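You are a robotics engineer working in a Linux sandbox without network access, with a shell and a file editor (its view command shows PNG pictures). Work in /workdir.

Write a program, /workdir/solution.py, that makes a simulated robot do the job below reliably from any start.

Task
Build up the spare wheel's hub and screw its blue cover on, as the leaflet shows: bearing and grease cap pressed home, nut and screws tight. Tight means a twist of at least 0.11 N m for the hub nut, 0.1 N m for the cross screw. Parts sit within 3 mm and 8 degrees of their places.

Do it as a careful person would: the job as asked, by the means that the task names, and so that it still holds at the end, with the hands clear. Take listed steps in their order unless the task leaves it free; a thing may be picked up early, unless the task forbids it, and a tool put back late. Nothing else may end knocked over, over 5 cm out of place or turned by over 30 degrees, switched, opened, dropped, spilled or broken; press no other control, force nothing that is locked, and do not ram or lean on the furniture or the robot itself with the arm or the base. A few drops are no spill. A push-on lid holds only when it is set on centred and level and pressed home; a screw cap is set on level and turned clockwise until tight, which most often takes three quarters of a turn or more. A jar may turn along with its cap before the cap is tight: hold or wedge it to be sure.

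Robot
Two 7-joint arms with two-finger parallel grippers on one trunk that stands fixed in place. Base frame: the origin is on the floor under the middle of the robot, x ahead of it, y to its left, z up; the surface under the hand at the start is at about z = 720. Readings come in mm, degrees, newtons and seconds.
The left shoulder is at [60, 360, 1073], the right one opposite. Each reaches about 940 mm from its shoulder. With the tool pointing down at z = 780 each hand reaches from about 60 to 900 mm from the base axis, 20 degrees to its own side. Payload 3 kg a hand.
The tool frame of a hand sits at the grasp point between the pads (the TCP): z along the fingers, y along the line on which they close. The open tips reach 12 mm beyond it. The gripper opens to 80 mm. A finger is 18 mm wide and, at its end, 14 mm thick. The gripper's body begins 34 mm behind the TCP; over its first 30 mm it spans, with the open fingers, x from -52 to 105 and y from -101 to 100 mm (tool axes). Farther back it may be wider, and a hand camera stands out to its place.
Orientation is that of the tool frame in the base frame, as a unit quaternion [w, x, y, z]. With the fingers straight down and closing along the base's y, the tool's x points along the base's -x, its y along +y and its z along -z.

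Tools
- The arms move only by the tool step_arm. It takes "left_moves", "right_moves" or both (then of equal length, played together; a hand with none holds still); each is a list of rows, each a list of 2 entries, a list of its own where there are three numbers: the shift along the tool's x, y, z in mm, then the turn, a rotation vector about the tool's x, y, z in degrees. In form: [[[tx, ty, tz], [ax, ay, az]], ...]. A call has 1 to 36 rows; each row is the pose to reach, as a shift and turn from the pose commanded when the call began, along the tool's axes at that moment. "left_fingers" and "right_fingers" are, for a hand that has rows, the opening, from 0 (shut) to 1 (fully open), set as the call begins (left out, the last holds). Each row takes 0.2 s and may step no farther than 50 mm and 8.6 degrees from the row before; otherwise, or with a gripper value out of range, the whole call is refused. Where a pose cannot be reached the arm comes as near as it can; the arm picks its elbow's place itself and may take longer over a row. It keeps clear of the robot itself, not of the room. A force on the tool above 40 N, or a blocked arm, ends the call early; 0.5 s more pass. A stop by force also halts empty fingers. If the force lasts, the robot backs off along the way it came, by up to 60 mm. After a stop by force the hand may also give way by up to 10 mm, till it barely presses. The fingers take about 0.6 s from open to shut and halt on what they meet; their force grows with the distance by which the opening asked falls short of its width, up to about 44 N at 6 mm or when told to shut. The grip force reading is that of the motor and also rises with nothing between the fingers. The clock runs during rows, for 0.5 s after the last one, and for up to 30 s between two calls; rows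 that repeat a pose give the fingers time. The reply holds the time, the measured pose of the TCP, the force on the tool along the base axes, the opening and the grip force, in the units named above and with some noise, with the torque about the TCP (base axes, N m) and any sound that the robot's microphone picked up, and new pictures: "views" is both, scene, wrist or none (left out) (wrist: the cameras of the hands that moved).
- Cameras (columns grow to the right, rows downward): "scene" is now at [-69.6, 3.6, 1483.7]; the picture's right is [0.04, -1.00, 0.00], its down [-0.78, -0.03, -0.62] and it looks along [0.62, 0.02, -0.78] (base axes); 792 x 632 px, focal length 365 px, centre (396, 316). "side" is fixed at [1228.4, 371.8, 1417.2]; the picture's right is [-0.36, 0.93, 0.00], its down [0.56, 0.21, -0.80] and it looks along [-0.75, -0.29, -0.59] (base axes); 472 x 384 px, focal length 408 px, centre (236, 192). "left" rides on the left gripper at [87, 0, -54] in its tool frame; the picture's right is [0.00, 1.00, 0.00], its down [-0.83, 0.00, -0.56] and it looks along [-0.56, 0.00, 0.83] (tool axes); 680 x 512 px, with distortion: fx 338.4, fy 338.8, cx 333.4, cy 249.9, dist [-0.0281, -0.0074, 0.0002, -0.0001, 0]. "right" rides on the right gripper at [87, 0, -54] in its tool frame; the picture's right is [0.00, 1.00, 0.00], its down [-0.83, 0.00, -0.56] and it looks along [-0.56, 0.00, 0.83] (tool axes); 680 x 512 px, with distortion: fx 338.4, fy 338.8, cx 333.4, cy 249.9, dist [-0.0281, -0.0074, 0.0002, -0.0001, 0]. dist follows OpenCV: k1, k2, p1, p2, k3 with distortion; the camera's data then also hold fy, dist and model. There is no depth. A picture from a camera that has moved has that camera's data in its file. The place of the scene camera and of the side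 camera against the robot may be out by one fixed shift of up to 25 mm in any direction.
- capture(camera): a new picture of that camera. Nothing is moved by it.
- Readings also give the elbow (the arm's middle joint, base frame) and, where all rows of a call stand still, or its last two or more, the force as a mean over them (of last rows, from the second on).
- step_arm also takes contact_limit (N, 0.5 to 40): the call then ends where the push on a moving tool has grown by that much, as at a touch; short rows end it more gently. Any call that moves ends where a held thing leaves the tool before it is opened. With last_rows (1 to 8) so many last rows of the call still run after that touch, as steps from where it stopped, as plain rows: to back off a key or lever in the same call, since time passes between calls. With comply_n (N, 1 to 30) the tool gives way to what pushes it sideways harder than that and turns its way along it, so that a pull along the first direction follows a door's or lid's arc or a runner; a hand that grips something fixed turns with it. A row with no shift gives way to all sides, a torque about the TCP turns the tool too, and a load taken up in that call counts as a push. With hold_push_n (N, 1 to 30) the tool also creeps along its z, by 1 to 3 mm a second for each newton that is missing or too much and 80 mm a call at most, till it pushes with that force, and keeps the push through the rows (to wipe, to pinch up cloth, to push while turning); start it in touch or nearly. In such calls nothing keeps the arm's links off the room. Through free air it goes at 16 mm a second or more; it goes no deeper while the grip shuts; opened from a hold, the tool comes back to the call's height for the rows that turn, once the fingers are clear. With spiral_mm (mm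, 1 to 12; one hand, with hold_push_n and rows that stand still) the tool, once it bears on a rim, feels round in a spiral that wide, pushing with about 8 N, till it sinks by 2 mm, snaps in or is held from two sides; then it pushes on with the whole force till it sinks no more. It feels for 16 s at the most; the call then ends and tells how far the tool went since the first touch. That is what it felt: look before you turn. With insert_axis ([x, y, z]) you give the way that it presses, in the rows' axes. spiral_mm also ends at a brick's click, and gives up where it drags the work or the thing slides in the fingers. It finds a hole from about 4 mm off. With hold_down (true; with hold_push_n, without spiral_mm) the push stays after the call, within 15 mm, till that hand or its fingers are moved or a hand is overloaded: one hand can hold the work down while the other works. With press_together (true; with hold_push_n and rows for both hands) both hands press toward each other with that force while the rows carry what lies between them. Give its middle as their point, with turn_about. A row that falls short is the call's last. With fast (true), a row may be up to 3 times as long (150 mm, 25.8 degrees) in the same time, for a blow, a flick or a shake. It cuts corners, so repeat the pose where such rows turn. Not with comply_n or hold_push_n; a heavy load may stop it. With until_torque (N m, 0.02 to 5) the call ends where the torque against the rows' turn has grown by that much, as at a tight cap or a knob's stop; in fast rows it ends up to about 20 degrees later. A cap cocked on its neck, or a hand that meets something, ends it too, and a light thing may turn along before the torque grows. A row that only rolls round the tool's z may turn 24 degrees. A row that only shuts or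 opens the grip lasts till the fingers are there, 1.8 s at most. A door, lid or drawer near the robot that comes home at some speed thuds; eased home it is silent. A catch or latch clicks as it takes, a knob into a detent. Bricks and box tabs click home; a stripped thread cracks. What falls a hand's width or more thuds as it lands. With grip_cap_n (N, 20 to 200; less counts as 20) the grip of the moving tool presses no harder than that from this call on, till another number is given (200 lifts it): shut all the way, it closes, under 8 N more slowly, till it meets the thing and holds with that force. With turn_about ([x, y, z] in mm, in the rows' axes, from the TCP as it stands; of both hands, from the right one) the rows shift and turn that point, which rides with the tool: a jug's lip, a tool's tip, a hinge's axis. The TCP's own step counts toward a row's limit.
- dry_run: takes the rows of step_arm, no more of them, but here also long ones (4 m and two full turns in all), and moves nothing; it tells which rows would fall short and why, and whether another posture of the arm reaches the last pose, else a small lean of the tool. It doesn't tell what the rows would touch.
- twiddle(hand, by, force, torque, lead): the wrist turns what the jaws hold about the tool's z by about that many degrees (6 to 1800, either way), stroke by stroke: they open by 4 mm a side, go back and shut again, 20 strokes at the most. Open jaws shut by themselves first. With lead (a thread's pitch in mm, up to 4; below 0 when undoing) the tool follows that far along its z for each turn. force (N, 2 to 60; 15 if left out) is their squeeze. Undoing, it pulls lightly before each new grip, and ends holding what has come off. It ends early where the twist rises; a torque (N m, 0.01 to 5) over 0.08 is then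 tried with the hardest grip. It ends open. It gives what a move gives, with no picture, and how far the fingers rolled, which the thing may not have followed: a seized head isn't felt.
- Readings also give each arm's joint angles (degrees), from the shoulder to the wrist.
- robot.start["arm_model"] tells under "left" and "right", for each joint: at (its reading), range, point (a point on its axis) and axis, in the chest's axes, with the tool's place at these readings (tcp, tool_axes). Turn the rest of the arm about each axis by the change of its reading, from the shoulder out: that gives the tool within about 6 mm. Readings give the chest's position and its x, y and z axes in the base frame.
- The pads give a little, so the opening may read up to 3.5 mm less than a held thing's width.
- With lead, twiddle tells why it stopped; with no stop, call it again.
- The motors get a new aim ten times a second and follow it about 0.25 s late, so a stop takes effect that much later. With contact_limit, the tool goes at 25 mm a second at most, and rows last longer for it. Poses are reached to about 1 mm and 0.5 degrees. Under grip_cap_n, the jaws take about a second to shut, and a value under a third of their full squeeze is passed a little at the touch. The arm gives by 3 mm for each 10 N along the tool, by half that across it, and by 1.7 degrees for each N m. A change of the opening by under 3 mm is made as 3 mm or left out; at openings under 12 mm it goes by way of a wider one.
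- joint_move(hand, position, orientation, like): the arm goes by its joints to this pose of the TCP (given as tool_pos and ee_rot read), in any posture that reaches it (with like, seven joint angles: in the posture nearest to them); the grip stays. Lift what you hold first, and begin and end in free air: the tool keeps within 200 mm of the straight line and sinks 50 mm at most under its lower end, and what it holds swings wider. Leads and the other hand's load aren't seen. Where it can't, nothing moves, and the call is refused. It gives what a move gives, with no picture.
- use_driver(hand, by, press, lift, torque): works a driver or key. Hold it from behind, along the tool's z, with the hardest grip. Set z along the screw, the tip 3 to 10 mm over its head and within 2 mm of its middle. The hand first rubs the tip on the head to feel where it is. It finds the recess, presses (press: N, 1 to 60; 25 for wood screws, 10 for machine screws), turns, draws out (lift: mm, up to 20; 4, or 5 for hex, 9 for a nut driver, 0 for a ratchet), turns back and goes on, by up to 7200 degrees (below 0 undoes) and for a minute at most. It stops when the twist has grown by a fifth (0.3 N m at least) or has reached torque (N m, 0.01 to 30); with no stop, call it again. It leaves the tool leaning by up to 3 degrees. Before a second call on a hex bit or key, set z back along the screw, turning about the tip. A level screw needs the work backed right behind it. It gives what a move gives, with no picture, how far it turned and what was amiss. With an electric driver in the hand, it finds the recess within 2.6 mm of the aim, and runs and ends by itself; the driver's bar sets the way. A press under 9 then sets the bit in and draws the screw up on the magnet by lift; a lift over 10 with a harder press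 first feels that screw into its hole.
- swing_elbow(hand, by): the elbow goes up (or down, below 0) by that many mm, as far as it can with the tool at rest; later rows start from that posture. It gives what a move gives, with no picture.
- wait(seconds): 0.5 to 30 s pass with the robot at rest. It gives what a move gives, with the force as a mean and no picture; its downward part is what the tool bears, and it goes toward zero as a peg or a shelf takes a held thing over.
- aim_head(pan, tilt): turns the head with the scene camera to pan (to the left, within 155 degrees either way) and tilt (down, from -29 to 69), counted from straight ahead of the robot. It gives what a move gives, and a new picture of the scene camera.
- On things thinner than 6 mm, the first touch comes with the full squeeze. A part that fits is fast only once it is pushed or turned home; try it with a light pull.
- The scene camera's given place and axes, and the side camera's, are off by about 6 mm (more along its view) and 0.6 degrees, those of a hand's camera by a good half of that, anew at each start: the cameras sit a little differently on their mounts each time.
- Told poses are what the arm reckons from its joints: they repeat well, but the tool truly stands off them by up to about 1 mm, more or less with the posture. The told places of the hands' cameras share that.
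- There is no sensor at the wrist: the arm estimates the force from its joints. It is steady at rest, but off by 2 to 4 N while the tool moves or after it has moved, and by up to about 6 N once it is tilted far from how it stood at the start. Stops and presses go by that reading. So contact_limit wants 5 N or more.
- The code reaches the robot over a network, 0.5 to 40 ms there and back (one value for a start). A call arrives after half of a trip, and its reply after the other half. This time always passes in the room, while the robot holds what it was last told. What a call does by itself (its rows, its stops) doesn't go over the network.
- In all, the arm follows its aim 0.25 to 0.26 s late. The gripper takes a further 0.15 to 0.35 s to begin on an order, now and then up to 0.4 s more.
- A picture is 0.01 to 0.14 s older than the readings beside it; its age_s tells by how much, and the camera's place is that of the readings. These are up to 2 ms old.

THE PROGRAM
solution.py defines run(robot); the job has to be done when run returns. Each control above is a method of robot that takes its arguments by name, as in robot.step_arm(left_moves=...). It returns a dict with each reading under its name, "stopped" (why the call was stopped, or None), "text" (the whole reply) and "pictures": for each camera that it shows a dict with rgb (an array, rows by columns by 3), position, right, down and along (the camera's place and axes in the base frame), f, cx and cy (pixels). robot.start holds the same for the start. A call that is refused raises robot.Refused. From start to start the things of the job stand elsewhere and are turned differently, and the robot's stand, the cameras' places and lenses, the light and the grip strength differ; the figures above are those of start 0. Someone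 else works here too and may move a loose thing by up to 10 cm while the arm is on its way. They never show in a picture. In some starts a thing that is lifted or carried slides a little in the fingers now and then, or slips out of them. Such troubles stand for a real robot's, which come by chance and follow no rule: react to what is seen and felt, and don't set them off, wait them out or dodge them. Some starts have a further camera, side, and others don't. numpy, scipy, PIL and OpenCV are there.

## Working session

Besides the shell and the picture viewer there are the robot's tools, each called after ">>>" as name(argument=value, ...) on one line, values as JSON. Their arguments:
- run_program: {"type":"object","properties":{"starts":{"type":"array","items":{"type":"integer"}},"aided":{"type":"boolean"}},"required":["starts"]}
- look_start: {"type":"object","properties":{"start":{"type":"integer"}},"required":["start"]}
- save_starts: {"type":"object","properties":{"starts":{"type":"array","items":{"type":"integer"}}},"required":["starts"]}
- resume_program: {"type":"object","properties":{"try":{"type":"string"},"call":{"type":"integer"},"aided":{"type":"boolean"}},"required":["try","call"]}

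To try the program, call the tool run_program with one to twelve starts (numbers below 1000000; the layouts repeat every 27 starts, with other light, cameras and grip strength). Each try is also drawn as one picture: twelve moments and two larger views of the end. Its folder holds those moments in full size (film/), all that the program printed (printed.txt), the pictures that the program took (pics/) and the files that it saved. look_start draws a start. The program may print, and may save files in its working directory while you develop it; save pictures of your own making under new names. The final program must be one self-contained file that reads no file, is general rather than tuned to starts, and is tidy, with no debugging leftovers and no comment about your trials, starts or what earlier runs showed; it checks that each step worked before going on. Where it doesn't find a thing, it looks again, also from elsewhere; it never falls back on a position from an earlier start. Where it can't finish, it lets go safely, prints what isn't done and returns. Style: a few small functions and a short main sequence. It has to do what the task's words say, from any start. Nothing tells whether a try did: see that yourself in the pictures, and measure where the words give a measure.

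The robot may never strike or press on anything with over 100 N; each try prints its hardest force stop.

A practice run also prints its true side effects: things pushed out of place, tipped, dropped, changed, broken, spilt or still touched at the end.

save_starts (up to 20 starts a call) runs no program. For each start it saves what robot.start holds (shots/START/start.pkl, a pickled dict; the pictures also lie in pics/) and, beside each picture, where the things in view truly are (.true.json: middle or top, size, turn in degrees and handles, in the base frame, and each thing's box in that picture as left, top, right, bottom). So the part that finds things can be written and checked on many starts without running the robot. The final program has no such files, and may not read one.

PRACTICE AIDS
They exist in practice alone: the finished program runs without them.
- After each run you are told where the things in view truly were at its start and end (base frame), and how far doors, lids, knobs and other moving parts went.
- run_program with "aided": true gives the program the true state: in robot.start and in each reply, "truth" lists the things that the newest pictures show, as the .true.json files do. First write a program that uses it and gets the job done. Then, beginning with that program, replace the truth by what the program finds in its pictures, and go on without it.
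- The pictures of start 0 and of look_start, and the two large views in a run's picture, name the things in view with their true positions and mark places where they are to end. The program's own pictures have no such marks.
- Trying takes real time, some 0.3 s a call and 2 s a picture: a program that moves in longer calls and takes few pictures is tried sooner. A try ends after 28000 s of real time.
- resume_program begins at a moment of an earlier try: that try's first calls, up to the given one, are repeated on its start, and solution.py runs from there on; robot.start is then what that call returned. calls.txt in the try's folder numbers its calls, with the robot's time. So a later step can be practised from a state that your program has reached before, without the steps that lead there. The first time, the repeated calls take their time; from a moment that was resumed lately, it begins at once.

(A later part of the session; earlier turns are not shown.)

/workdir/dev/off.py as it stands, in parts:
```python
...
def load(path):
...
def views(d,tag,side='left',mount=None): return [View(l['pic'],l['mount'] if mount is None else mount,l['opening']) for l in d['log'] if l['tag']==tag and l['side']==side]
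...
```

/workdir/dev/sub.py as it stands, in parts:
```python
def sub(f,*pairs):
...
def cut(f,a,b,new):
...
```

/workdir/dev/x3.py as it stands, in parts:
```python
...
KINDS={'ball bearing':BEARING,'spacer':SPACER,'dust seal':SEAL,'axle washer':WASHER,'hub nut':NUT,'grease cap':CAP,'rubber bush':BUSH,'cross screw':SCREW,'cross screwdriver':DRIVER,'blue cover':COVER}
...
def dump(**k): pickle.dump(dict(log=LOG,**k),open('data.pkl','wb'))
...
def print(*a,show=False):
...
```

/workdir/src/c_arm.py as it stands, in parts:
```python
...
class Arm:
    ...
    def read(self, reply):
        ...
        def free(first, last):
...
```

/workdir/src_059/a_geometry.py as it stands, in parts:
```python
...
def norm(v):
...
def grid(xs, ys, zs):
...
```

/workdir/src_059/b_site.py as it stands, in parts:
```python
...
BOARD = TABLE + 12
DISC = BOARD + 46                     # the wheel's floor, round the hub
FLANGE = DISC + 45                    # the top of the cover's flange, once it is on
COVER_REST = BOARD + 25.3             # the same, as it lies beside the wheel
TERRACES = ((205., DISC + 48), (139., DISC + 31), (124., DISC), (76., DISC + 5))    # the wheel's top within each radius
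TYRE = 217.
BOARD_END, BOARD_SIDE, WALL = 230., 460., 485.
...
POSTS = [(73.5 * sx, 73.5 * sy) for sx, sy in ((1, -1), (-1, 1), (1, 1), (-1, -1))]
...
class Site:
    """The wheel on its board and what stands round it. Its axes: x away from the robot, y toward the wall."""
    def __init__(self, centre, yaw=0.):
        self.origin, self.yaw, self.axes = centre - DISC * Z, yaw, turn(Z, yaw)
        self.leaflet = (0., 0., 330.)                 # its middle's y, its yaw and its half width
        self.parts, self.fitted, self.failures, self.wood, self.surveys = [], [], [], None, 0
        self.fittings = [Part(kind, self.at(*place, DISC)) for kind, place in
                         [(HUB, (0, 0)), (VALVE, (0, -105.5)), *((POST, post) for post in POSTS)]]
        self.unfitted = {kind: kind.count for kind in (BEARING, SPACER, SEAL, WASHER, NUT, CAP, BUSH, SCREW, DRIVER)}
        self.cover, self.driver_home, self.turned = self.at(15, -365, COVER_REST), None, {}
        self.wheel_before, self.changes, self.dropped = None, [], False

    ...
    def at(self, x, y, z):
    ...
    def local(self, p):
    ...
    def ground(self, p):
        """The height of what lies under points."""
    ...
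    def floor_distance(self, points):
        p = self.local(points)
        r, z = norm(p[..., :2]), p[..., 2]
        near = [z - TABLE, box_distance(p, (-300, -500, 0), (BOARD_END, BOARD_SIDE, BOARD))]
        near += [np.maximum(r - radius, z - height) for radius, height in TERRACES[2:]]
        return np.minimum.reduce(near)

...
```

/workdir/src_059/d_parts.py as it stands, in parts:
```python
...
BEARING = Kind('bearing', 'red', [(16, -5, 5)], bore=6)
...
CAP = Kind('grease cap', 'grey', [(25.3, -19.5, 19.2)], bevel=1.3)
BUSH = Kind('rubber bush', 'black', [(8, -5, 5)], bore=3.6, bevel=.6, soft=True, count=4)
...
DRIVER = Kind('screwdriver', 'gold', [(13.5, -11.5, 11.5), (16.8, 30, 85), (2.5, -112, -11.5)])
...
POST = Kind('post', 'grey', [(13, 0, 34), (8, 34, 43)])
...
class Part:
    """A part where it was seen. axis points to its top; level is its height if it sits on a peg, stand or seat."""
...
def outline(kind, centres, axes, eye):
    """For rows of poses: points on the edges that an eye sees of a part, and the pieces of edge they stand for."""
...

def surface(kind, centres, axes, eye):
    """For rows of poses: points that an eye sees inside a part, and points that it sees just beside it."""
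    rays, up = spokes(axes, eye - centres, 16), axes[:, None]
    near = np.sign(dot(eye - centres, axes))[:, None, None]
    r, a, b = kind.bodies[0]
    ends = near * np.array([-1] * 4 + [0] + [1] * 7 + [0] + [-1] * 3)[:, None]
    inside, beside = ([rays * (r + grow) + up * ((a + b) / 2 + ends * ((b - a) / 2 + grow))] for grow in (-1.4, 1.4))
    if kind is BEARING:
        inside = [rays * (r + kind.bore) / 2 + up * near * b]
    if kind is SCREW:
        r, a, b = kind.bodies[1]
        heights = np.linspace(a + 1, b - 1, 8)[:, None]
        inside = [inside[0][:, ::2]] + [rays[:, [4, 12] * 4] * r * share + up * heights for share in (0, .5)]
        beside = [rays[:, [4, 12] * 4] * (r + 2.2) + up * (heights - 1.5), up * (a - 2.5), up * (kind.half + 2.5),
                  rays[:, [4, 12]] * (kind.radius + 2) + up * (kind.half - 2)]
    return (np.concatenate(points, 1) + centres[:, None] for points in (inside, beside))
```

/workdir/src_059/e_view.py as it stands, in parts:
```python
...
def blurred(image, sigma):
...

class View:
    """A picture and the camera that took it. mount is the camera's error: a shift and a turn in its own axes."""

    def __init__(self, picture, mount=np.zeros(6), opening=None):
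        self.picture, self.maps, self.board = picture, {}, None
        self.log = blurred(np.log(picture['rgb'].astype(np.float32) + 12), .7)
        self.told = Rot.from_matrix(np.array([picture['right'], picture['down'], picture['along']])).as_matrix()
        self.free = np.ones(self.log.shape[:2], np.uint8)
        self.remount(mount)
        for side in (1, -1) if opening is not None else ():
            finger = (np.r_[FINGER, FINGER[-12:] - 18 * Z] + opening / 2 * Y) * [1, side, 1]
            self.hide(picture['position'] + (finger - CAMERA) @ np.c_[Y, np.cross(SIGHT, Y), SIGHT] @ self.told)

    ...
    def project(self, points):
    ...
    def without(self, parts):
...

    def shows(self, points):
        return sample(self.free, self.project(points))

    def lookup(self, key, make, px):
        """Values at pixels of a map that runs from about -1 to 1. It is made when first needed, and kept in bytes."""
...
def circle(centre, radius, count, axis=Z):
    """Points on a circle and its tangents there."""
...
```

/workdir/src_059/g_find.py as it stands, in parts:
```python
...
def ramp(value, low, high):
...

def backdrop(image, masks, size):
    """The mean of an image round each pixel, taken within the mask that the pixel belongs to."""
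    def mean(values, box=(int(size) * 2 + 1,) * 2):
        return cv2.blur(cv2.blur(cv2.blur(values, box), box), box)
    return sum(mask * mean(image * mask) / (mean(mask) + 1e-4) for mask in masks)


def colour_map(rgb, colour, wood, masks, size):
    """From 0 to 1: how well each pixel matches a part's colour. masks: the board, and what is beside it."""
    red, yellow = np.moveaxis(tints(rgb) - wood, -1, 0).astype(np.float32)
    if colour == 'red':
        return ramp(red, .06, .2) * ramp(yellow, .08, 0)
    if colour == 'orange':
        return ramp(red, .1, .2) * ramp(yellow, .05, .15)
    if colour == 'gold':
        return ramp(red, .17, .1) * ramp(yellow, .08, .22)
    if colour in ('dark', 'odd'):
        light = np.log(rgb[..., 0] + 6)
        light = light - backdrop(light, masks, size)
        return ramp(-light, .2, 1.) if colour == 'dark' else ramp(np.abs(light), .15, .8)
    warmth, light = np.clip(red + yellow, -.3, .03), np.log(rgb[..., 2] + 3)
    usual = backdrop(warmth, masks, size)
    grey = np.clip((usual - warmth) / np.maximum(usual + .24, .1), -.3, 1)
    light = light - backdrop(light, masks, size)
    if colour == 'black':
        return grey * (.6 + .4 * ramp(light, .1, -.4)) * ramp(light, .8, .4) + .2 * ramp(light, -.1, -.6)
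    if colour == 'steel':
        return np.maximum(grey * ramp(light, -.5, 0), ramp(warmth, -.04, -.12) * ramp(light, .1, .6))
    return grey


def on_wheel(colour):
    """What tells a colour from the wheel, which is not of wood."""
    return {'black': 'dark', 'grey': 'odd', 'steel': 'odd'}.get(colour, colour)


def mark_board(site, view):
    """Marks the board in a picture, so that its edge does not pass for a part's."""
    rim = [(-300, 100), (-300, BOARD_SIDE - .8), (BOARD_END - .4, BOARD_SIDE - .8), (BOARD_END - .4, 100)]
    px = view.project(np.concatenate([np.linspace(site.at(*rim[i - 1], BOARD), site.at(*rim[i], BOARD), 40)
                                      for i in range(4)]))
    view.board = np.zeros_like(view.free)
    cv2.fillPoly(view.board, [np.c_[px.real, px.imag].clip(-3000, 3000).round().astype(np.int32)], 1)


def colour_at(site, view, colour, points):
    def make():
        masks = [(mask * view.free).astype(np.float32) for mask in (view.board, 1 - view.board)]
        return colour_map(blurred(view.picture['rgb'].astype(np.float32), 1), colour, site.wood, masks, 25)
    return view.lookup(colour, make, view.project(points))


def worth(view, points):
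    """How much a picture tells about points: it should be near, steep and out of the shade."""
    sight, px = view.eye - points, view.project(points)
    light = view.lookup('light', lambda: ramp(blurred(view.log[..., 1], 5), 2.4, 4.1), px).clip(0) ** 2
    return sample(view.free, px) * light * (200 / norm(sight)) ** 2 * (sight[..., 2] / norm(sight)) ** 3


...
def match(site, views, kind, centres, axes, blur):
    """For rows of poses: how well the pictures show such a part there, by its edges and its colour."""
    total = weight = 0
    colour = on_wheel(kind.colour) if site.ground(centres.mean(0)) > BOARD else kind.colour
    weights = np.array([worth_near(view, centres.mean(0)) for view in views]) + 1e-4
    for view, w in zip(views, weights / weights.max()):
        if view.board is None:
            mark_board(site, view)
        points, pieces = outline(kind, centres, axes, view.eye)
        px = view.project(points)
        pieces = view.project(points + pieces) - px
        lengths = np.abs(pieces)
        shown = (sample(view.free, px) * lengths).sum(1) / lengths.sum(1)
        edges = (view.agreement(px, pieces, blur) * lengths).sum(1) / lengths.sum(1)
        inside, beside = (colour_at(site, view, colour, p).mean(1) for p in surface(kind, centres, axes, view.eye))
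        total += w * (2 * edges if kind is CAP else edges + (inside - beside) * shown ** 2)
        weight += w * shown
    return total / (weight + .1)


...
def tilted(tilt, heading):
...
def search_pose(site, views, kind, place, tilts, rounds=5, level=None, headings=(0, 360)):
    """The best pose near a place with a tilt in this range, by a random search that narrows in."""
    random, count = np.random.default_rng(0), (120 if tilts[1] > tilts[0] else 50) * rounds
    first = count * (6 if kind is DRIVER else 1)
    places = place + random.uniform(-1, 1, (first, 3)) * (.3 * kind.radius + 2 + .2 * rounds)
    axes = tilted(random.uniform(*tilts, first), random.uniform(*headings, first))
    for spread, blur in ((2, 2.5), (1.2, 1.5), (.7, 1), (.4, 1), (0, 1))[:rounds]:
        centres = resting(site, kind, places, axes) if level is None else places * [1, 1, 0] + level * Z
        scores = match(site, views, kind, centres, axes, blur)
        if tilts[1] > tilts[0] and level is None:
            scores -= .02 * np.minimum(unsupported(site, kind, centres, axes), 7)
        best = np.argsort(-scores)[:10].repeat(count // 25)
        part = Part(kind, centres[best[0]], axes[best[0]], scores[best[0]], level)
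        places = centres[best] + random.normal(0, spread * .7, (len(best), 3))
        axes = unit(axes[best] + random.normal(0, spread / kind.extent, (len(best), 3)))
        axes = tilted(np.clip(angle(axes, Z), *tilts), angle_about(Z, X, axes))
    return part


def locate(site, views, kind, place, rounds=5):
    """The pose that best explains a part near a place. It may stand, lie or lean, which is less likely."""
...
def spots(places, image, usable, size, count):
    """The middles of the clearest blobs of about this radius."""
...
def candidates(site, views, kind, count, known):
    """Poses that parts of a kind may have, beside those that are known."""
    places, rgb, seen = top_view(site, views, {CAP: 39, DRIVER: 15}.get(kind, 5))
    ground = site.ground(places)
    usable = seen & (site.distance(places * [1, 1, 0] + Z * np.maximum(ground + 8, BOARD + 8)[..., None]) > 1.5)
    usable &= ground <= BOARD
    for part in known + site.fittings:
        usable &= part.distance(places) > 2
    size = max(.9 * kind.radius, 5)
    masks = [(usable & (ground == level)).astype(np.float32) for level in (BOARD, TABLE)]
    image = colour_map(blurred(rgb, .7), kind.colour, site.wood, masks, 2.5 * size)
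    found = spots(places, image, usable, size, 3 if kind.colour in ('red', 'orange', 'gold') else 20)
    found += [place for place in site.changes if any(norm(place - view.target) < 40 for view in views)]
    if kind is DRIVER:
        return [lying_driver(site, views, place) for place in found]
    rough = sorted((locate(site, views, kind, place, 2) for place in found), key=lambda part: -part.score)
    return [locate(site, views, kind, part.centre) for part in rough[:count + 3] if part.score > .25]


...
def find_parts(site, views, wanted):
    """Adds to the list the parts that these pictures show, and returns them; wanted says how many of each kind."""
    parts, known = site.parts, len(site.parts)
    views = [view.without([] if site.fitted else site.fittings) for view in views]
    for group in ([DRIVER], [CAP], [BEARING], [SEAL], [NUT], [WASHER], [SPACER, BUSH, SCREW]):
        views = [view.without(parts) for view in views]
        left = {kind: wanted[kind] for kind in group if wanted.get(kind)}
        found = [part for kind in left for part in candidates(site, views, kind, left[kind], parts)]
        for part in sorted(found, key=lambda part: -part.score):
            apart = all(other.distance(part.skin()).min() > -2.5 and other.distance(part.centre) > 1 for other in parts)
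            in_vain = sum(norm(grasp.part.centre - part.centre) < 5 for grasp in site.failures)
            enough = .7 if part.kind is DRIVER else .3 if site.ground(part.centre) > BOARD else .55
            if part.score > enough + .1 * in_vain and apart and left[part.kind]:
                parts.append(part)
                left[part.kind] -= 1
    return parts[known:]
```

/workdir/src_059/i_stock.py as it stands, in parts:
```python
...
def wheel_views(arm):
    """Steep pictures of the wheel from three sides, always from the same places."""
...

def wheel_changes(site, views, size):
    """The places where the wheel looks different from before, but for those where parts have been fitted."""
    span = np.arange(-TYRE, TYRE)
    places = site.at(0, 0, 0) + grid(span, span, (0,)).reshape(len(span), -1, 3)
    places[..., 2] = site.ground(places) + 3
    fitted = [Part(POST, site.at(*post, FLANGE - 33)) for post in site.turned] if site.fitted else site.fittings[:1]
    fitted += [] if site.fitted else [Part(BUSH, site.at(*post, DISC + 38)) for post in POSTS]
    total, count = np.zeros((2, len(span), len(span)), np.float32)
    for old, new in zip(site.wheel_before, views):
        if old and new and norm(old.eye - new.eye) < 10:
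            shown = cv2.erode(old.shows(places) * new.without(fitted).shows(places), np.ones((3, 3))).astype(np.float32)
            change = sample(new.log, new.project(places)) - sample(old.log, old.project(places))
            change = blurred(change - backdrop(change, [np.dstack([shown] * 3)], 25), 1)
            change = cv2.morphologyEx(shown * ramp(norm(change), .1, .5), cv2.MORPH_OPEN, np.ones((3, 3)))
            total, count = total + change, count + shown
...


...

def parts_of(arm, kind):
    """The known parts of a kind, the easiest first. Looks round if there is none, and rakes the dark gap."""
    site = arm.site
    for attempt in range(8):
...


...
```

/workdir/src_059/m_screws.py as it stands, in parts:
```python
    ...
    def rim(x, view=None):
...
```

```bash
cd /workdir; cat > /tmp/ed.py <<'E'
exec(open('/workdir/dev/sub.py').read())
sub('b_site.py','''TERRACES = ((205., DISC + 48), (139., DISC + 31), (124., DISC), (76., DISC + 5))    # the wheel's top within each radius
''','''TERRACES = ((205., DISC + 47.5), (152., DISC + 46), (133., DISC + 31), (124., DISC + .8), (76., DISC + 5))
''','''for radius, height in TERRACES[2:]]''','''for radius, height in TERRACES[-2:]]''')
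E
python /tmp/ed.py; cat > dev/q16.py <<'E'
exec(open('/workdir/dev/off.py').read()); cv2.setNumThreads(1)
from multiprocessing import Pool
C=pickle.load(open('dev/wheelset.pkl','rb'))
def V(ls): return [View({**l['pic'],'rgb':cv2.imdecode(l['pic']['rgb'],1)},l['mount'],l['opening']) for l in ls]
def prep(c):
    S=Site(np.r_[c['left'][0][:2],DISC],c['left'][1]); S.wood=c['wood']; t=c['t']; return S,KINDS[t['name']],np.array(t['centre'],float),t['tilt']
def terr(kind,p,tilt):
    return abs(p.tilt-(min(tilt,180-tilt) if kind.two_sided else tilt))
def one(i):
    c=C[i]; S,kind,ctr,tilt=prep(c); out=[]
    A,B=V(c['after']),V(c['close']); S.wheel_before=V(c['before'])
    ch=wheel_changes(S,A,max(kind.radius,7)); d=[norm((p-ctr)[:2]) for p in ch]
    place=ch[int(np.argmin(d))] if ch and min(d)<15 else ctr+[2,1,0]
    for VV in (A,B):
        p=locate(S,[v.without(S.fittings) for v in VV],kind,place); out.append((norm(p.centre-ctr),terr(kind,p,tilt),p.score))
    return i,kind.name.split()[-1],S.local(ctr).round(),tilt,int(np.argmin(d)) if ch else -1,min(d+[99]),out
if __name__=='__main__':
    t0=time.time()
    with Pool(2) as P: R=P.map(one,range(len(C)))
    for i,n,c,tilt,rank,d,out in R:
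        if any(e>1.8 or te>10 for e,te,s in out) or rank or d>6: print(i,n,c,tilt,'chg %d %.0f'%(rank,d),' | '.join('%.1f %d %.2f'%o for o in out))
    for j in range(2): print('good',sum(r[-1][j][0]<=1.8 and r[-1][j][1]<=10 for r in R),end=' ')
    print(time.time()-t0)
E
OMP_NUM_THREADS=1 OPENBLAS_NUM_THREADS=1 python dev/q16.py
```

```text
0 washer [-42.  56. 784.] 19 chg 0 3 0.2 18 0.32 | 0.7 18 0.40
1 spacer [144.  62. 829.] 169 chg 0 11 3.0 10 0.76 | 2.4 10 0.62
3 screw [ 36.  37. 787.] 80 chg 0 4 7.5 0 0.42 | 0.6 0 0.34
4 seal [ 94.  55. 783.] 180 chg 0 6 2.2 0 0.51 | 14.8 71 0.50
7 screw [ 30.  96. 783.] 81 chg 0 3 4.7 0 0.28 | 1.2 0 0.55
8 bush [ 64.  50. 787.] 90 chg 0 1 0.8 0 1.31 | 4.9 0 1.03
9 screw [ 41.  73. 783.] 80 chg 0 1 10.7 99 0.41 | 3.0 0 0.56
11 screw [-53. 142. 826.] 94 chg 0 6 9.4 13 0.51 | 4.3 13 0.59
12 cap [-32.  86. 802.] 8 chg 0 9 2.1 7 0.78 | 1.3 0 0.63
14 spacer [101.  40. 784.] 0 chg 0 2 1.4 0 0.75 | 5.5 90 0.79
15 bearing [ 25.   9. 793.] 21 chg 0 15 5.3 20 0.84 | 3.7 1 0.65
17 screw [-13.  30. 787.] 80 chg 0 3 1.3 0 0.35 | 6.5 0 0.45
18 seal [-61.  36. 786.] 167 chg 0 2 0.5 12 1.31 | 0.6 12 1.60
20 bush [-11.  45. 791.] 156 chg 0 1 3.0 23 1.30 | 0.8 4 1.19
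21 screw [-43.  78. 783.] 81 chg 0 1 0.6 0 0.31 | 3.0 0 0.66
22 screw [-96.  19. 783.] 81 chg 0 4 1.5 0 0.58 | 2.3 0 0.64
23 screw [ 87. 115. 824.] 78 chg 0 6 9.7 2 0.55 | 7.1 2 0.49
24 cap [-87.  88. 841.] 23 chg 0 18 2.5 7 0.89 | 1.8 2 0.76
26 spacer [ 42. 104. 784.] 0 chg 0 1 0.3 0 0.59 | 6.9 60 0.63
29 screw [-35.  61. 785.] 95 chg 0 6 5.4 14 0.42 | 4.0 14 0.47
30 seal [ -1.  29. 791.] 17 chg 0 10 4.5 16 1.18 | 4.5 16 1.19
31 nut [ 77.  69. 819.] 0 chg 0 15 35.4 0 0.52 | 34.8 90 0.31
33 screw [ -8.   2. 787.] 80 chg 2 99 3.2 0 0.00 | 3.2 0 0.00
34 screw [-95. 118. 826.] 94 chg 0 8 4.1 13 0.56 | 4.2 13 0.57
35 bush [ 30.  75. 788.] 81 chg 0 3 2.1 9 1.08 | 2.1 9 0.79
36 screw [-31.  96. 793.] 80 chg 0 5 8.4 42 0.52 | 12.0 45 0.64
37 cap [-28.  71. 811.] 80 chg 0 19 8.6 79 0.25 | 10.3 79 0.20
41 bush [-49. 137. 828.] 5 chg 0 2 2.5 4 0.92 | 3.6 4 0.61
42 screw [-45.  13. 787.] 81 chg 0 2 1.0 0 0.43 | 5.3 0 0.30
45 bush [ 98.  67. 787.] 90 chg 0 1 2.1 0 0.63 | 22.5 0 0.29
46 screw [ 68.  53. 790.] 0 chg 0 8 12.0 179 0.36 | 14.4 80 0.43
47 bush [ 22.  20. 788.] 0 chg 0 6 2.0 0 1.05 | 1.6 0 0.94
48 screw [-56.  43. 785.] 95 chg 0 8 7.1 14 0.32 | 11.8 14 0.29
50 cap [ 23.  70. 805.] 163 chg 1 16 1.2 147 0.93 | 0.9 147 0.80
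53 bush [-51. 130. 829.] 0 chg 0 2 6.8 90 0.95 | 0.9 0 0.88
54 screw [ 60.  48. 785.] 67 chg 0 5 7.0 13 0.49 | 9.4 13 0.39
56 nut [ 49.  60. 786.] 12 chg 0 2 2.0 11 1.38 | 1.0 7 1.19
58 screw [ 42.  73. 788.] 44 chg 0 7 15.0 18 0.74 | 10.7 36 0.48
60 screw [ 67.  97. 783.] 80 chg 0 6 8.8 99 0.28 | 22.5 34 0.55
61 bush [-91. 113. 829.] 52 chg 0 4 4.0 38 0.63 | 0.8 51 0.57
62 screw [ 28. 106. 783.] 80 chg 0 4 1.2 0 0.30 | 8.4 99 0.52
64 washer [ 53.  57. 783.] 11 chg 0 2 14.8 78 0.32 | 1.8 10 0.38
66 bearing [-17.  69. 788.] 13 chg 0 6 1.9 12 1.38 | 1.2 12 1.32
68 screw [-63.  14. 787.] 80 chg 1 2 5.1 0 0.49 | 1.2 0 0.47
70 nut [-10.  27. 792.] 23 chg 0 8 4.5 22 1.05 | 4.9 22 0.96
71 bush [ 93. -25. 787.] 90 chg 0 3 2.0 0 1.48 | 1.6 0 1.37
72 screw [100.  53. 783.] 80 chg 1 2 11.3 0 0.23 | 31.2 0 0.64
73 bush [  0.  48. 788.] 0 chg 0 3 1.9 0 1.28 | 1.5 0 1.21
74 screw [ 74.  31. 783.] 80 chg 0 11 9.5 0 0.38 | 8.0 0 0.38
75 bush [ 53.  95. 784.] 0 chg 0 3 1.5 0 1.19 | 4.4 60 0.93
76 screw [ 24.  81. 783.] 81 chg 0 2 9.1 0 0.32 | 5.6 0 0.34
77 cap [130.  87. 845.] 4 chg 0 19 0.8 3 0.93 | 1.4 3 0.68
good 36 good 38 55.55338931083679
```

```bash
cd /workdir; cat > dev/q17.py <<'E'
exec(open('/workdir/dev/q16.py').read().split('def one')[0])
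def crop(im,px,h,out=150):
    x,y=int(px.real),int(px.imag); return cv2.resize(cv2.copyMakeBorder(im,h,h,h,h,0)[y:y+2*h,x:x+2*h],(out,out),interpolation=cv2.INTER_CUBIC)
rows=[]
for i in map(int,sys.argv[1:]):
    c=C[i]; S,kind,ctr,tilt=prep(c); A,B,O=V(c['after']),V(c['close']),V(c['before']); row=[]
    for v in A: row.append(crop(v.picture['rgb'][:,:,::-1],v.project(ctr),32))
    for v,o in zip(A,O):
        d=crop(v.log,v.project(ctr),32)-crop(o.log,o.project(ctr),32); row.append((128+d[:,:,::-1]*110).clip(0,255).astype(np.uint8))
    for v in B: row.append(crop(v.picture['rgb'][:,:,::-1],v.project(ctr),52))
    rows.append(np.hstack(row+[np.zeros((150,150,3),np.uint8)]*(9-len(row))))
cv2.imwrite('/tmp/a.png',np.vstack(rows))
E
python dev/q17.py 3 9 17 60 74 0 14
```

```text
(no output)
```

View /tmp/a.png

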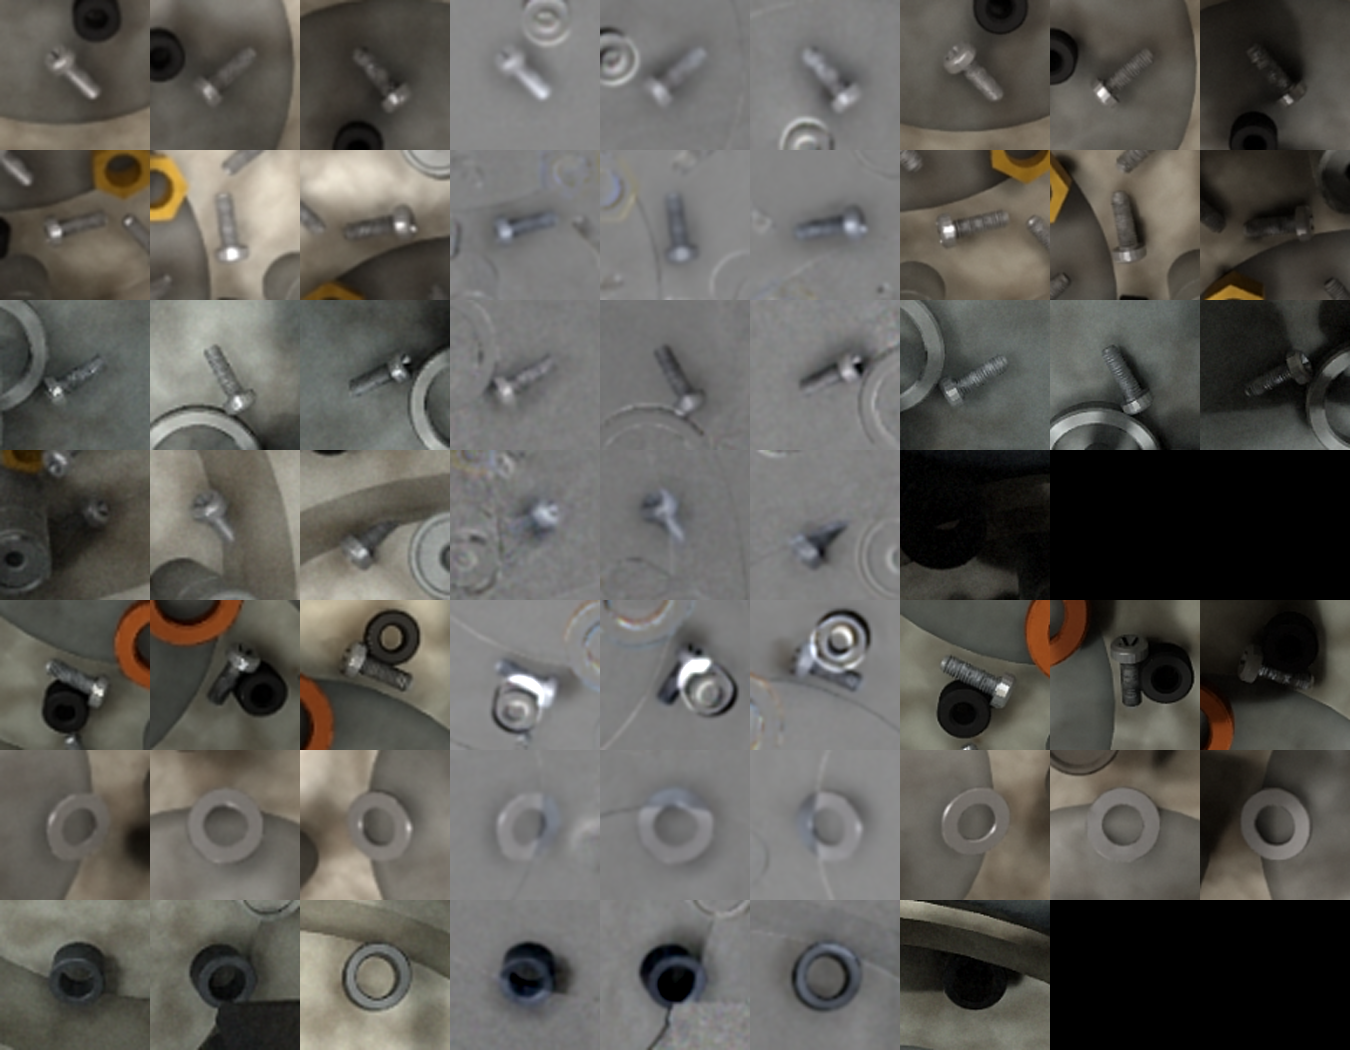

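```bash
cd /workdir; cat > /tmp/ed.py <<'E'
exec(open('/workdir/dev/sub.py').read())
sub('e_view.py','''        self.picture, self.maps, self.board = picture, {}, None
''','''        self.picture, self.maps, self.board, self.is_change = picture, {}, None, False
''','''    def shows(self, points):''','''    def since(self, old, floor):
        """The same view, showing only what differs from an older one from the same place. floor: points on it."""
        before, now = (np.c_[px.real, px.imag] for px in (old.project(floor), self.project(floor)))
        warp, size, view = cv2.findHomography(before, now)[0], self.free.shape[::-1], copy.copy(self)
        view.free = cv2.erode(self.free * cv2.warpPerspective(old.free, warp, size), np.ones((3, 3)))
        change = self.log - cv2.warpPerspective(old.log, warp, size)
        view.log = GAIN * (change - backdrop(change, [np.dstack([view.free] * 3).astype(np.float32)], 35))
        view.maps, view.is_change = {}, True
        return view

    def shows(self, points):''','''class View:''','''def backdrop(image, masks, size):
    """The mean of an image round each pixel, taken within the mask that the pixel belongs to."""
    def mean(values, box=(int(size) * 2 + 1,) * 2):
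        return cv2.blur(cv2.blur(cv2.blur(values, box), box), box)
    return sum(mask * mean(image * mask) / (mean(mask) + 1e-4) for mask in masks)

GAIN=1.5; LOW,HIGH=.1,.6; REAL=()
class View:''')
cut('g_find.py','def backdrop(','def colour_map(','')
cut('g_find.py','def on_wheel(','def mark_board(','')
sub('g_find.py','''    if colour in ('dark', 'odd'):
        light = np.log(rgb[..., 0] + 6)
        light = light - backdrop(light, masks, size)
        return ramp(-light, .2, 1.) if colour == 'dark' else ramp(np.abs(light), .15, .8)
''','''    if colour == 'dark':
        light = np.log(rgb[..., 0] + 6)
        return ramp(backdrop(light, masks, size) - light, .2, 1.)
''','''    def make():
        masks =''','''    def make():
        if colour == 'changed':
            return ramp(norm(view.log), LOW, HIGH)
        if view.board is None:
            mark_board(site, view)
        masks =''','''    sight, px = view.eye - points, view.project(points)
    light = view.lookup('light', lambda: ramp(blurred(view.log[..., 1], 5), 2.4, 4.1), px).clip(0) ** 2
''','''    sight, px, green = view.eye - points, view.project(points), view.picture['rgb'][..., 1]
    light = view.lookup('light', lambda: ramp(blurred(np.log(green + np.float32(12)), 5), 2.4, 4.1), px).clip(0) ** 2
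''','''    colour = on_wheel(kind.colour) if site.ground(centres.mean(0)) > BOARD else kind.colour
''','''    colour = 'dark' if kind is BUSH and site.ground(centres.mean(0)) > BOARD else kind.colour
    colour = 'changed' if views[0].is_change and kind is not DRIVER and kind not in REAL else colour
''','''for p in surface(kind, centres, axes, view.eye))
        total += w * (2 * edges if kind is CAP else''','''
                          for p in surface(kind, centres, axes, view.eye, colour == 'red'))
        total += w * (2 * edges if kind is CAP else''','''        if tilts[1] > tilts[0] and level is None:
''','''        if tilts[1] > tilts[0] and level is None and site.ground(place) <= BOARD:
''','''    found += [place for place in site.changes if any(norm(place - view.target) < 40 for view in views)]
''','','''    enough = .7 if part.kind is DRIVER else .3 if site.ground(part.centre) > BOARD else .55
''' [4:].join(['            ','']),'''            enough = .7 if part.kind is DRIVER else .55
''')
sub('d_parts.py','def surface(kind, centres, axes, eye):','def surface(kind, centres, axes, eye, face_only):','''    if kind is BEARING:
        inside =''','''    if face_only:
        inside =''')
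cut('i_stock.py','def wheel_changes(','def parts_of(','''def wheel_changes(site, views):
    """Views of what looks different on the wheel from before, but for the places where parts have been fitted."""
    fitted = [Part(POST, site.at(*post, FLANGE - 33)) for post in site.turned] if site.fitted else site.fittings[:1]
    fitted += [] if site.fitted else [Part(BUSH, site.at(*post, DISC + 38)) for post in POSTS]
    floor = circle(site.at(0, 0, FLANGE if site.fitted else DISC + 10), 100, 8)[0]
    return [new.since(old, floor).without(fitted) for old, new in zip(site.wheel_before, views)
            if old and new and norm(old.eye - new.eye) < 10]


def fallen_part(site, views, kind):
    """The pose on the wheel that best explains the changes as a part of this kind."""
    span = np.arange(-TYRE, TYRE)
    places = site.at(0, 0, 0) + grid(span, span, (0,)).reshape(len(span), -1, 3)
    places[..., 2] = site.ground(places) + min(kind.half, kind.radius)
    shown = [view.shows(places).astype(np.float32) for view in views]
    image = sum(colour_at(site, view, 'gold' if kind is DRIVER else 'changed', places) * w for view, w in zip(views, shown))
    found = spots(places, image / (sum(shown) + .5), places[..., 2] > DISC, max(kind.radius, 7) * 1.3, 3)
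    found = [locate(site, views, kind, locate(site, views, kind, place, 3).centre) for place in found]
    return max(found, key=lambda part: part.score, default=None)


def search_wheel(arm, kind):
    """Looks for a part that may have fallen onto the wheel. Tells whether it is there."""
    site = arm.site
    part = fallen_part(site, wheel_changes(site, wheel_views(arm)), kind)
    if part and part.score > .4:
        site.parts.append(part)
        return True


''')
sub('b_site.py','''        self.wheel_before, self.changes, self.dropped = None, [], False''','''        self.wheel_before, self.dropped = None, False''')
E
python /tmp/ed.py; cat > dev/q16.py <<'E'
exec(open('/workdir/dev/off.py').read()); cv2.setNumThreads(1)
from multiprocessing import Pool
C=pickle.load(open('dev/wheelset.pkl','rb'))
def V(ls): return [View({**l['pic'],'rgb':cv2.imdecode(l['pic']['rgb'],1)},l['mount'],l['opening']) for l in ls]
def prep(c):
    S=Site(np.r_[c['left'][0][:2],DISC],c['left'][1]); S.wood=c['wood']; t=c['t']; return S,KINDS[t['name']],np.array(t['centre'],float),t['tilt']
def terr(kind,p,tilt):
    return abs(p.tilt-(min(tilt,180-tilt) if kind.two_sided else tilt))
def clutter(c,kind,ctr): return min([norm(np.array(o['centre'])-ctr)-KINDS[o['name']].extent-kind.extent for o in c['others']]+[99])
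def one(i):
    c=C[i]; S,kind,ctr,tilt=prep(c); S.wheel_before=V(c['before'])
    p=fallen_part(S,wheel_changes(S,V(c['after'])),kind) or Part(kind,ctr+99)
    return i,kind.name.split()[-1],S.local(ctr).round(),tilt,clutter(c,kind,ctr),norm(p.centre-ctr),terr(kind,p,tilt),p.score,p.centre,p.axis
if __name__=='__main__':
    t0=time.time(); quiet='-q' in sys.argv
    for a in sys.argv[1:]:
        if '=' in a: exec(a)
    with Pool(2) as P: R=P.map(one,range(len(C)))
    pickle.dump(R,open('/tmp/wheel_found.pkl','wb'))
    ok=lambda r:r[5]<=1.8 and r[6]<=10
    if not quiet: print('; '.join('%d %s %s %d%s: %.1f %d %.2f'%(r[0],r[1],r[2].astype(int).tolist(),r[3],'*'*int(r[4]<1),*r[5:8]) for r in R if not ok(r)))
    F=[r for r in R if r[4]>=1]; print('good',sum(map(ok,R)),'of free',sum(map(ok,F)),len(F),'within3',sum(r[5]<3 for r in F),'scores',np.sort([r[7] for r in R if ok(r)])[:5].round(2).tolist(),'%.0f s'%(time.time()-t0))
E
export OMP_NUM_THREADS=1 OPENBLAS_NUM_THREADS=1; python dev/q16.py
```

```text
0 washer [-42, 56, 784] 19: 260.8 41 1.13; 1 spacer [144, 62, 829] 169: 7.6 13 1.11; 3 screw [36, 37, 787] 80: 172.9 40 0.99; 4 seal [94, 55, 783] 180: 117.2 45 1.40; 8 bush [64, 50, 787] 90: 1.1 67 1.13; 9 screw [41, 73, 783] 80: 276.3 29 0.99; 11 screw [-53, 142, 826] 94: 7.2 8 0.78; 12 cap [-32, 86, 802] 8*: 4.6 2 0.91; 13 washer [39, 37, 784] 0: 145.5 41 1.23; 14 spacer [101, 40, 784] 0: 4.4 29 1.12; 15 bearing [25, 9, 793] 21: 178.6 26 0.96; 17 screw [-13, 30, 787] 80: 2.1 0 0.62; 22 screw [-96, 19, 783] 81: 3.4 0 0.81; 23 screw [87, 115, 824] 78: 5.8 2 1.04; 24 cap [-87, 88, 841] 23: 2.8 7 0.94; 27 bearing [-38, 98, 784] 180: 5.9 17 1.08; 29 screw [-35, 61, 785] 95: 3.8 6 0.75; 30 seal [-1, 29, 791] 17: 4.6 16 1.09; 31 nut [77, 69, 819] 0: 30.6 40 0.49; 33 screw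 [-8, 2, 787] 80*: 32.8 0 0.40; 34 screw [-95, 118, 826] 94: 4.5 0 0.82; 35 bush [30, 75, 788] 81: 1.8 64 1.05; 36 screw [-31, 96, 793] 80*: 10.1 0 0.77; 37 cap [-28, 71, 811] 80*: 20.9 65 0.49; 40 bearing [72, 122, 829] 0: 3.5 0 0.87; 41 bush [-49, 137, 828] 5: 2.5 4 1.22; 45 bush [98, 67, 787] 90: 2.3 0 1.07; 46 screw [68, 53, 790] 0*: 6.4 28 0.69; 48 screw [-56, 43, 785] 95: 4.8 14 0.68; 50 cap [23, 70, 805] 163*: 1.1 147 1.09; 53 bush [-51, 130, 829] 0: 5.8 19 0.98; 54 screw [60, 48, 785] 67: 5.0 13 0.73; 56 nut [49, 60, 786] 12: 1.9 5 1.06; 58 screw [42, 73, 788] 44*: 2.8 16 0.56; 60 screw [67, 97, 783] 80: 6.4 33 0.52; 61 bush [-91, 113, 829] 52: 6.3 3 0.75; 64 washer [53, 57, 783] 11: 1.9 10 0.88; 66 bearing [-17, 69, 788] 13: 3.9 12 0.91; 68 screw [-63, 14, 787] 80: 6.9 29 0.72; 70 nut [-10, 27, 792] 23: 3.2 13 1.02; 72 screw [100, 53, 783] 80: 25.7 99 0.70; 74 screw [74, 31, 783] 80*: 230.9 44 0.81; 76 screw [24, 81, 783] 81*: 2.8 0 0.71; 77 cap [130, 87, 845] 4: 1.9 4 1.14
good 34 of free 28 63 within3 37 scores [0.65, 0.7, 0.72, 0.76, 0.8] 47 s
```

```bash
cd /workdir; cat > dev/q18.py <<'E'
exec(open('/workdir/dev/q16.py').read().split('def one')[0])
R=pickle.load(open('/tmp/wheel_found.pkl','rb')); rows=[]
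for i in map(int,sys.argv[1:]):
    c=C[i]; S,kind,ctr,tilt=prep(c); S.wheel_before=V(c['before']); row=[]
    for v in wheel_changes(S,V(c['after'])):
        im=((128+v.log[:,:,::-1]*90).clip(0,255)*(.5+.5*v.free[...,None])).astype(np.uint8); im=np.ascontiguousarray(im)
        for p,col in ((ctr,(0,255,0)),(R[i][8],(0,0,255))): px=v.project(p); cv2.circle(im,(int(px.real),int(px.imag)),30,col,1)
        row.append(cv2.resize(im,None,fx=.6,fy=.6,interpolation=cv2.INTER_AREA))
    rows.append(np.hstack(row+[0*row[0]]*(3-len(row))))
cv2.imwrite('/tmp/a.png',np.vstack(rows))
E
python dev/q18.py 0 4 13
```

```text
(no output)
```

View /tmp/a.png

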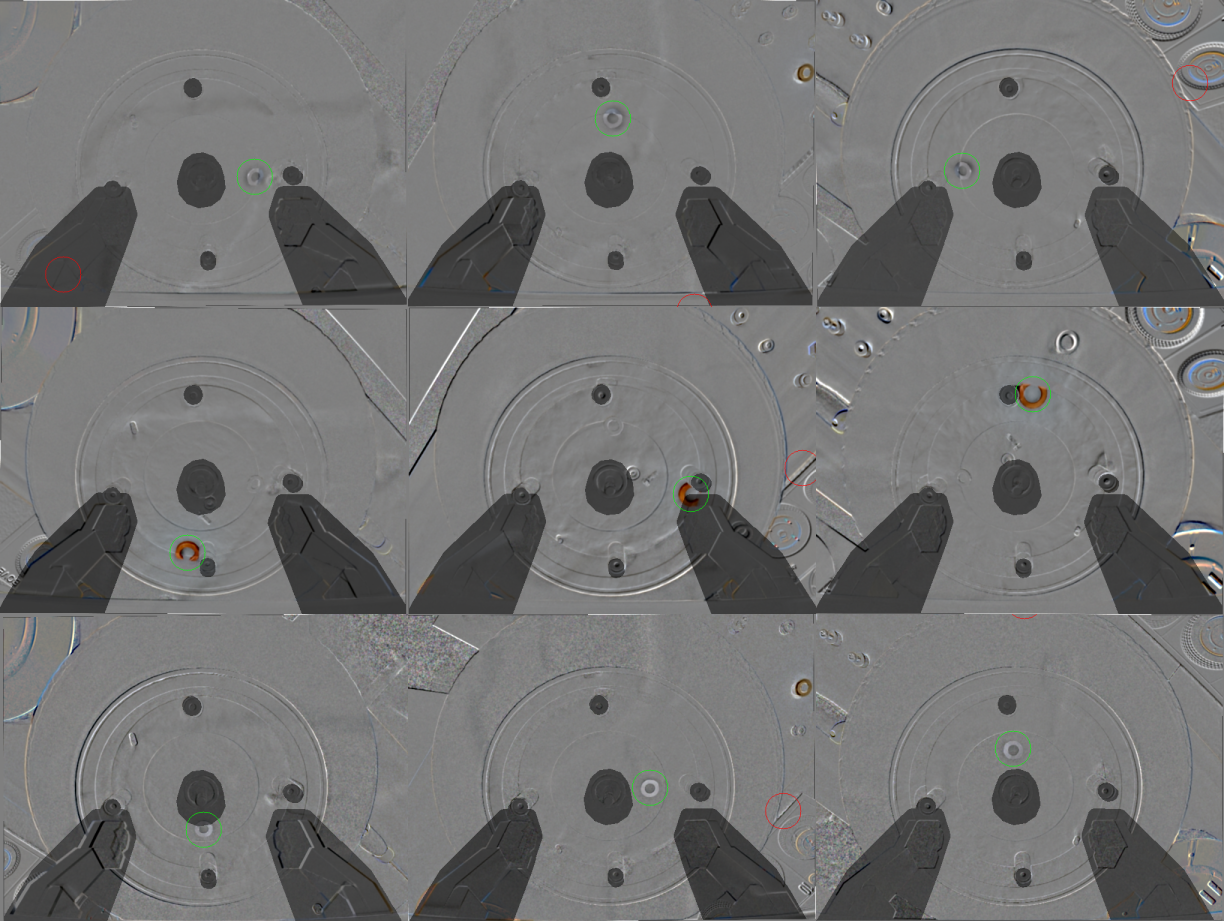

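```bash
cd /workdir; cat > /tmp/ed.py <<'E'
exec(open('/workdir/dev/sub.py').read())
cut('e_view.py','    def since(','    def shows(','''    def since(self, old, rim):
        """The same view, showing only what differs from an older one from the same place, within a level rim."""
        before, now = (np.c_[px.real, px.imag] for px in (old.project(rim), self.project(rim)))
        warp, size, box = cv2.findHomography(before, now)[0], self.free.shape[::-1], np.ones((3, 3))
        view, within = copy.copy(self), cv2.fillPoly(np.zeros_like(self.free), [now.astype(np.int32)], 1)
        view.free = cv2.erode(within * self.free * cv2.warpPerspective(old.free, warp, size), box)
        usual = cv2.warpPerspective(old.log, warp, size)
        usual += backdrop(self.log - usual, [np.dstack([view.free] * 3).astype(np.float32)], 35)
        view.log = GAIN * (self.log - usual - TOL*(self.log.clip(cv2.erode(usual, box), cv2.dilate(usual, box))-usual))
        view.maps, view.is_change = {}, True
        return view

''')
sub('e_view.py','GAIN=1.5;','TOL=1; GAIN=1.5;')
sub('i_stock.py','''    floor = circle(site.at(0, 0, FLANGE if site.fitted else DISC + 10), 100, 8)[0]
    return [new.since(old, floor)''','''    rim = circle(site.at(0, 0, FLANGE - 5), TYRE - 12, 36)[0]
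    return [new.since(old, rim)''','''places[..., 2] > DISC, max''','''(places[..., 2] > DISC) & (sum(shown) > 0), max''')
sub('i_stock.py','for place in found]\n    return max(found','for place in found]\n    found = [part for part in found if site.ground(part.centre) > BOARD]\n    return max(found')
E
python /tmp/ed.py; cat >> dev/q16.py <<'E'
E
python - <<'E'
s=open('/workdir/dev/q16.py').read()
s=s.replace("    p=fallen_part(S,wheel_changes(S,V(c['after'])),kind) or Part(kind,ctr+99)\n","    W=wheel_changes(S,V(c['after'])); p=fallen_part(S,W,kind) or Part(kind,ctr+99); g=grid(*[(-.5,0,.5)]*3); h=np.arange(0,360,4.)\n    ax=tilted(tilt+0*h,h).repeat(27,0); best=match(S,W,kind,np.tile(ctr+g,(90,1)),ax,1).max()\n").replace("p.centre,p.axis","p.centre,p.axis,best").replace("%.1f %d %.2f'%(","%.1f %d %.2f/%.2f'%(").replace("*r[5:8])","*r[5:8],r[10])")
open('/workdir/dev/q16.py','w').write(s)
E
export OMP_NUM_THREADS=1 OPENBLAS_NUM_THREADS=1; python dev/q16.py 'REAL=(BEARING,SEAL,NUT)'; python dev/q16.py -q 'TOL=0' 'REAL=(BEARING,SEAL,NUT)';  python dev/q16.py -q 'REAL=(BEARING,SEAL,NUT,BUSH)' GAIN=1
```

```text
0 washer [-42, 56, 784] 19: 4.8 18 0.59/0.40; 1 spacer [144, 62, 829] 169: 7.3 14 1.16/0.87; 3 screw [36, 37, 787] 80: 4.8 0 0.76/0.35; 4 seal [94, 55, 783] 180: 5.3 17 0.60/0.74; 8 bush [64, 50, 787] 90: 0.9 75 1.25/1.23; 11 screw [-53, 142, 826] 94: 5.8 5 0.86/0.78; 12 cap [-32, 86, 802] 8*: 3.0 4 0.88/0.86; 14 spacer [101, 40, 784] 0: 4.0 27 1.18/1.04; 15 bearing [25, 9, 793] 21: 1.9 7 1.09/0.98; 17 screw [-13, 30, 787] 80: 2.0 0 0.66/0.63; 22 screw [-96, 19, 783] 81: 3.0 0 0.84/0.69; 23 screw [87, 115, 824] 78: 5.6 2 1.15/1.14; 24 cap [-87, 88, 841] 23: 2.0 5 0.91/0.97; 29 screw [-35, 61, 785] 95: 3.5 4 0.77/0.54; 30 seal [-1, 29, 791] 17: 4.5 16 1.22/1.17; 31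 nut [77, 69, 819] 0: 34.0 8 0.56/0.94; 33 screw [-8, 2, 787] 80*: 92.9 0 0.14/0.00; 34 screw [-95, 118, 826] 94: 4.9 3 0.87/0.97; 35 bush [30, 75, 788] 81: 2.3 58 1.11/1.24; 36 screw [-31, 96, 793] 80*: 5.2 51 0.71/0.55; 37 cap [-28, 71, 811] 80*: 19.7 65 0.45/0.70; 41 bush [-49, 137, 828] 5: 2.5 4 1.26/1.36; 42 screw [-45, 13, 787] 81: 4.6 17 0.70/0.66; 45 bush [98, 67, 787] 90: 2.1 0 1.09/1.05; 46 screw [68, 53, 790] 0*: 5.9 28 0.74/0.42; 47 bush [22, 20, 788] 0: 2.3 0 1.07/0.96; 48 screw [-56, 43, 785] 95: 3.7 14 0.66/0.50; 50 cap [23, 70, 805] 163*: 1.1 147 1.07/1.00; 53 bush [-51, 130, 829] 0: 6.6 90 1.02/0.78; 54 screw [60, 48, 785] 67: 4.8 13 0.73/0.40; 60 screw [67, 97, 783] 80: 9.5 48 0.52/0.32; 61 bush [-91, 113, 829] 52: 5.7 5 0.81/0.83; 64 washer [53, 57, 783] 11: 1.9 10 0.84/0.82; 66 bearing [-17, 69, 788] 13: 2.0 12 1.39/1.47; 68 screw [-63, 14, 787] 80: 2.3 0 0.72/0.64; 70 nut [-10, 27, 792] 23: 3.2 13 1.25/0.99; 72 screw [100, 53, 783] 80: 26.0 99 0.67/0.57; 75 bush [53, 95, 784] 0: 1.8 9 1.23/1.14; 76 screw [24, 81, 783] 81*: 2.6 0 0.74/0.66; 77 cap [130, 87, 845] 4: 1.9 4 1.20/1.18
good 38 of free 30 63 within3 43 scores [0.64, 0.67, 0.7, 0.7, 0.75] 37 s
good 38 of free 31 63 within3 40 scores [0.66, 0.67, 0.69, 0.76, 0.79] 50 s
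good 39 of free 31 63 within3 46 scores [0.61, 0.62, 0.63, 0.69, 0.72] 36 s
```

```bash
cd /workdir; cat > dev/q17.py <<'E'
exec(open('/workdir/dev/q16.py').read().split('def one')[0]); R=pickle.load(open('/tmp/wheel_found.pkl','rb'))
def crop(im,v,ctr,P=None,h=30,out=190):
    px=v.project(ctr); x,y=int(px.real),int(px.imag); s=out/(2*h)
    o=np.ascontiguousarray(cv2.resize(cv2.copyMakeBorder(im,h,h,h,h,0)[max(y,0):y+2*h,max(x,0):x+2*h],(out,out),interpolation=cv2.INTER_CUBIC))
    for q,col in ([(q,(0,0,255)) for q in v.project(P)] if P is not None else [])+[(px,(0,255,0))]: cv2.circle(o,(int((q.real-x+h+.5)*s),int((q.imag-y+h+.5)*s)),1,col,-1)
    return o
rows=[]
for i in map(int,sys.argv[1:]):
    c=C[i]; S,kind,ctr,tilt=prep(c); S.wheel_before=V(c['before']); W=wheel_changes(S,V(c['after'])); row=[]
    for v in W: row.append(crop(v.picture['rgb'][:,:,::-1],v,ctr))
    for v in W: row.append(crop(((128+v.log[:,:,::-1]*90).clip(0,255)*(.5+.5*v.free[...,None])).astype(np.uint8),v,ctr,outline(kind,R[i][8][None],R[i][9][None],v.eye)[0][0]))
    rows.append(np.hstack(row+[0*row[0]]*(6-len(row))))
cv2.imwrite('/tmp/a.png',np.vstack(rows))
E
python dev/q17.py 3 54 14 53 1
```

```text
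(no output)
```

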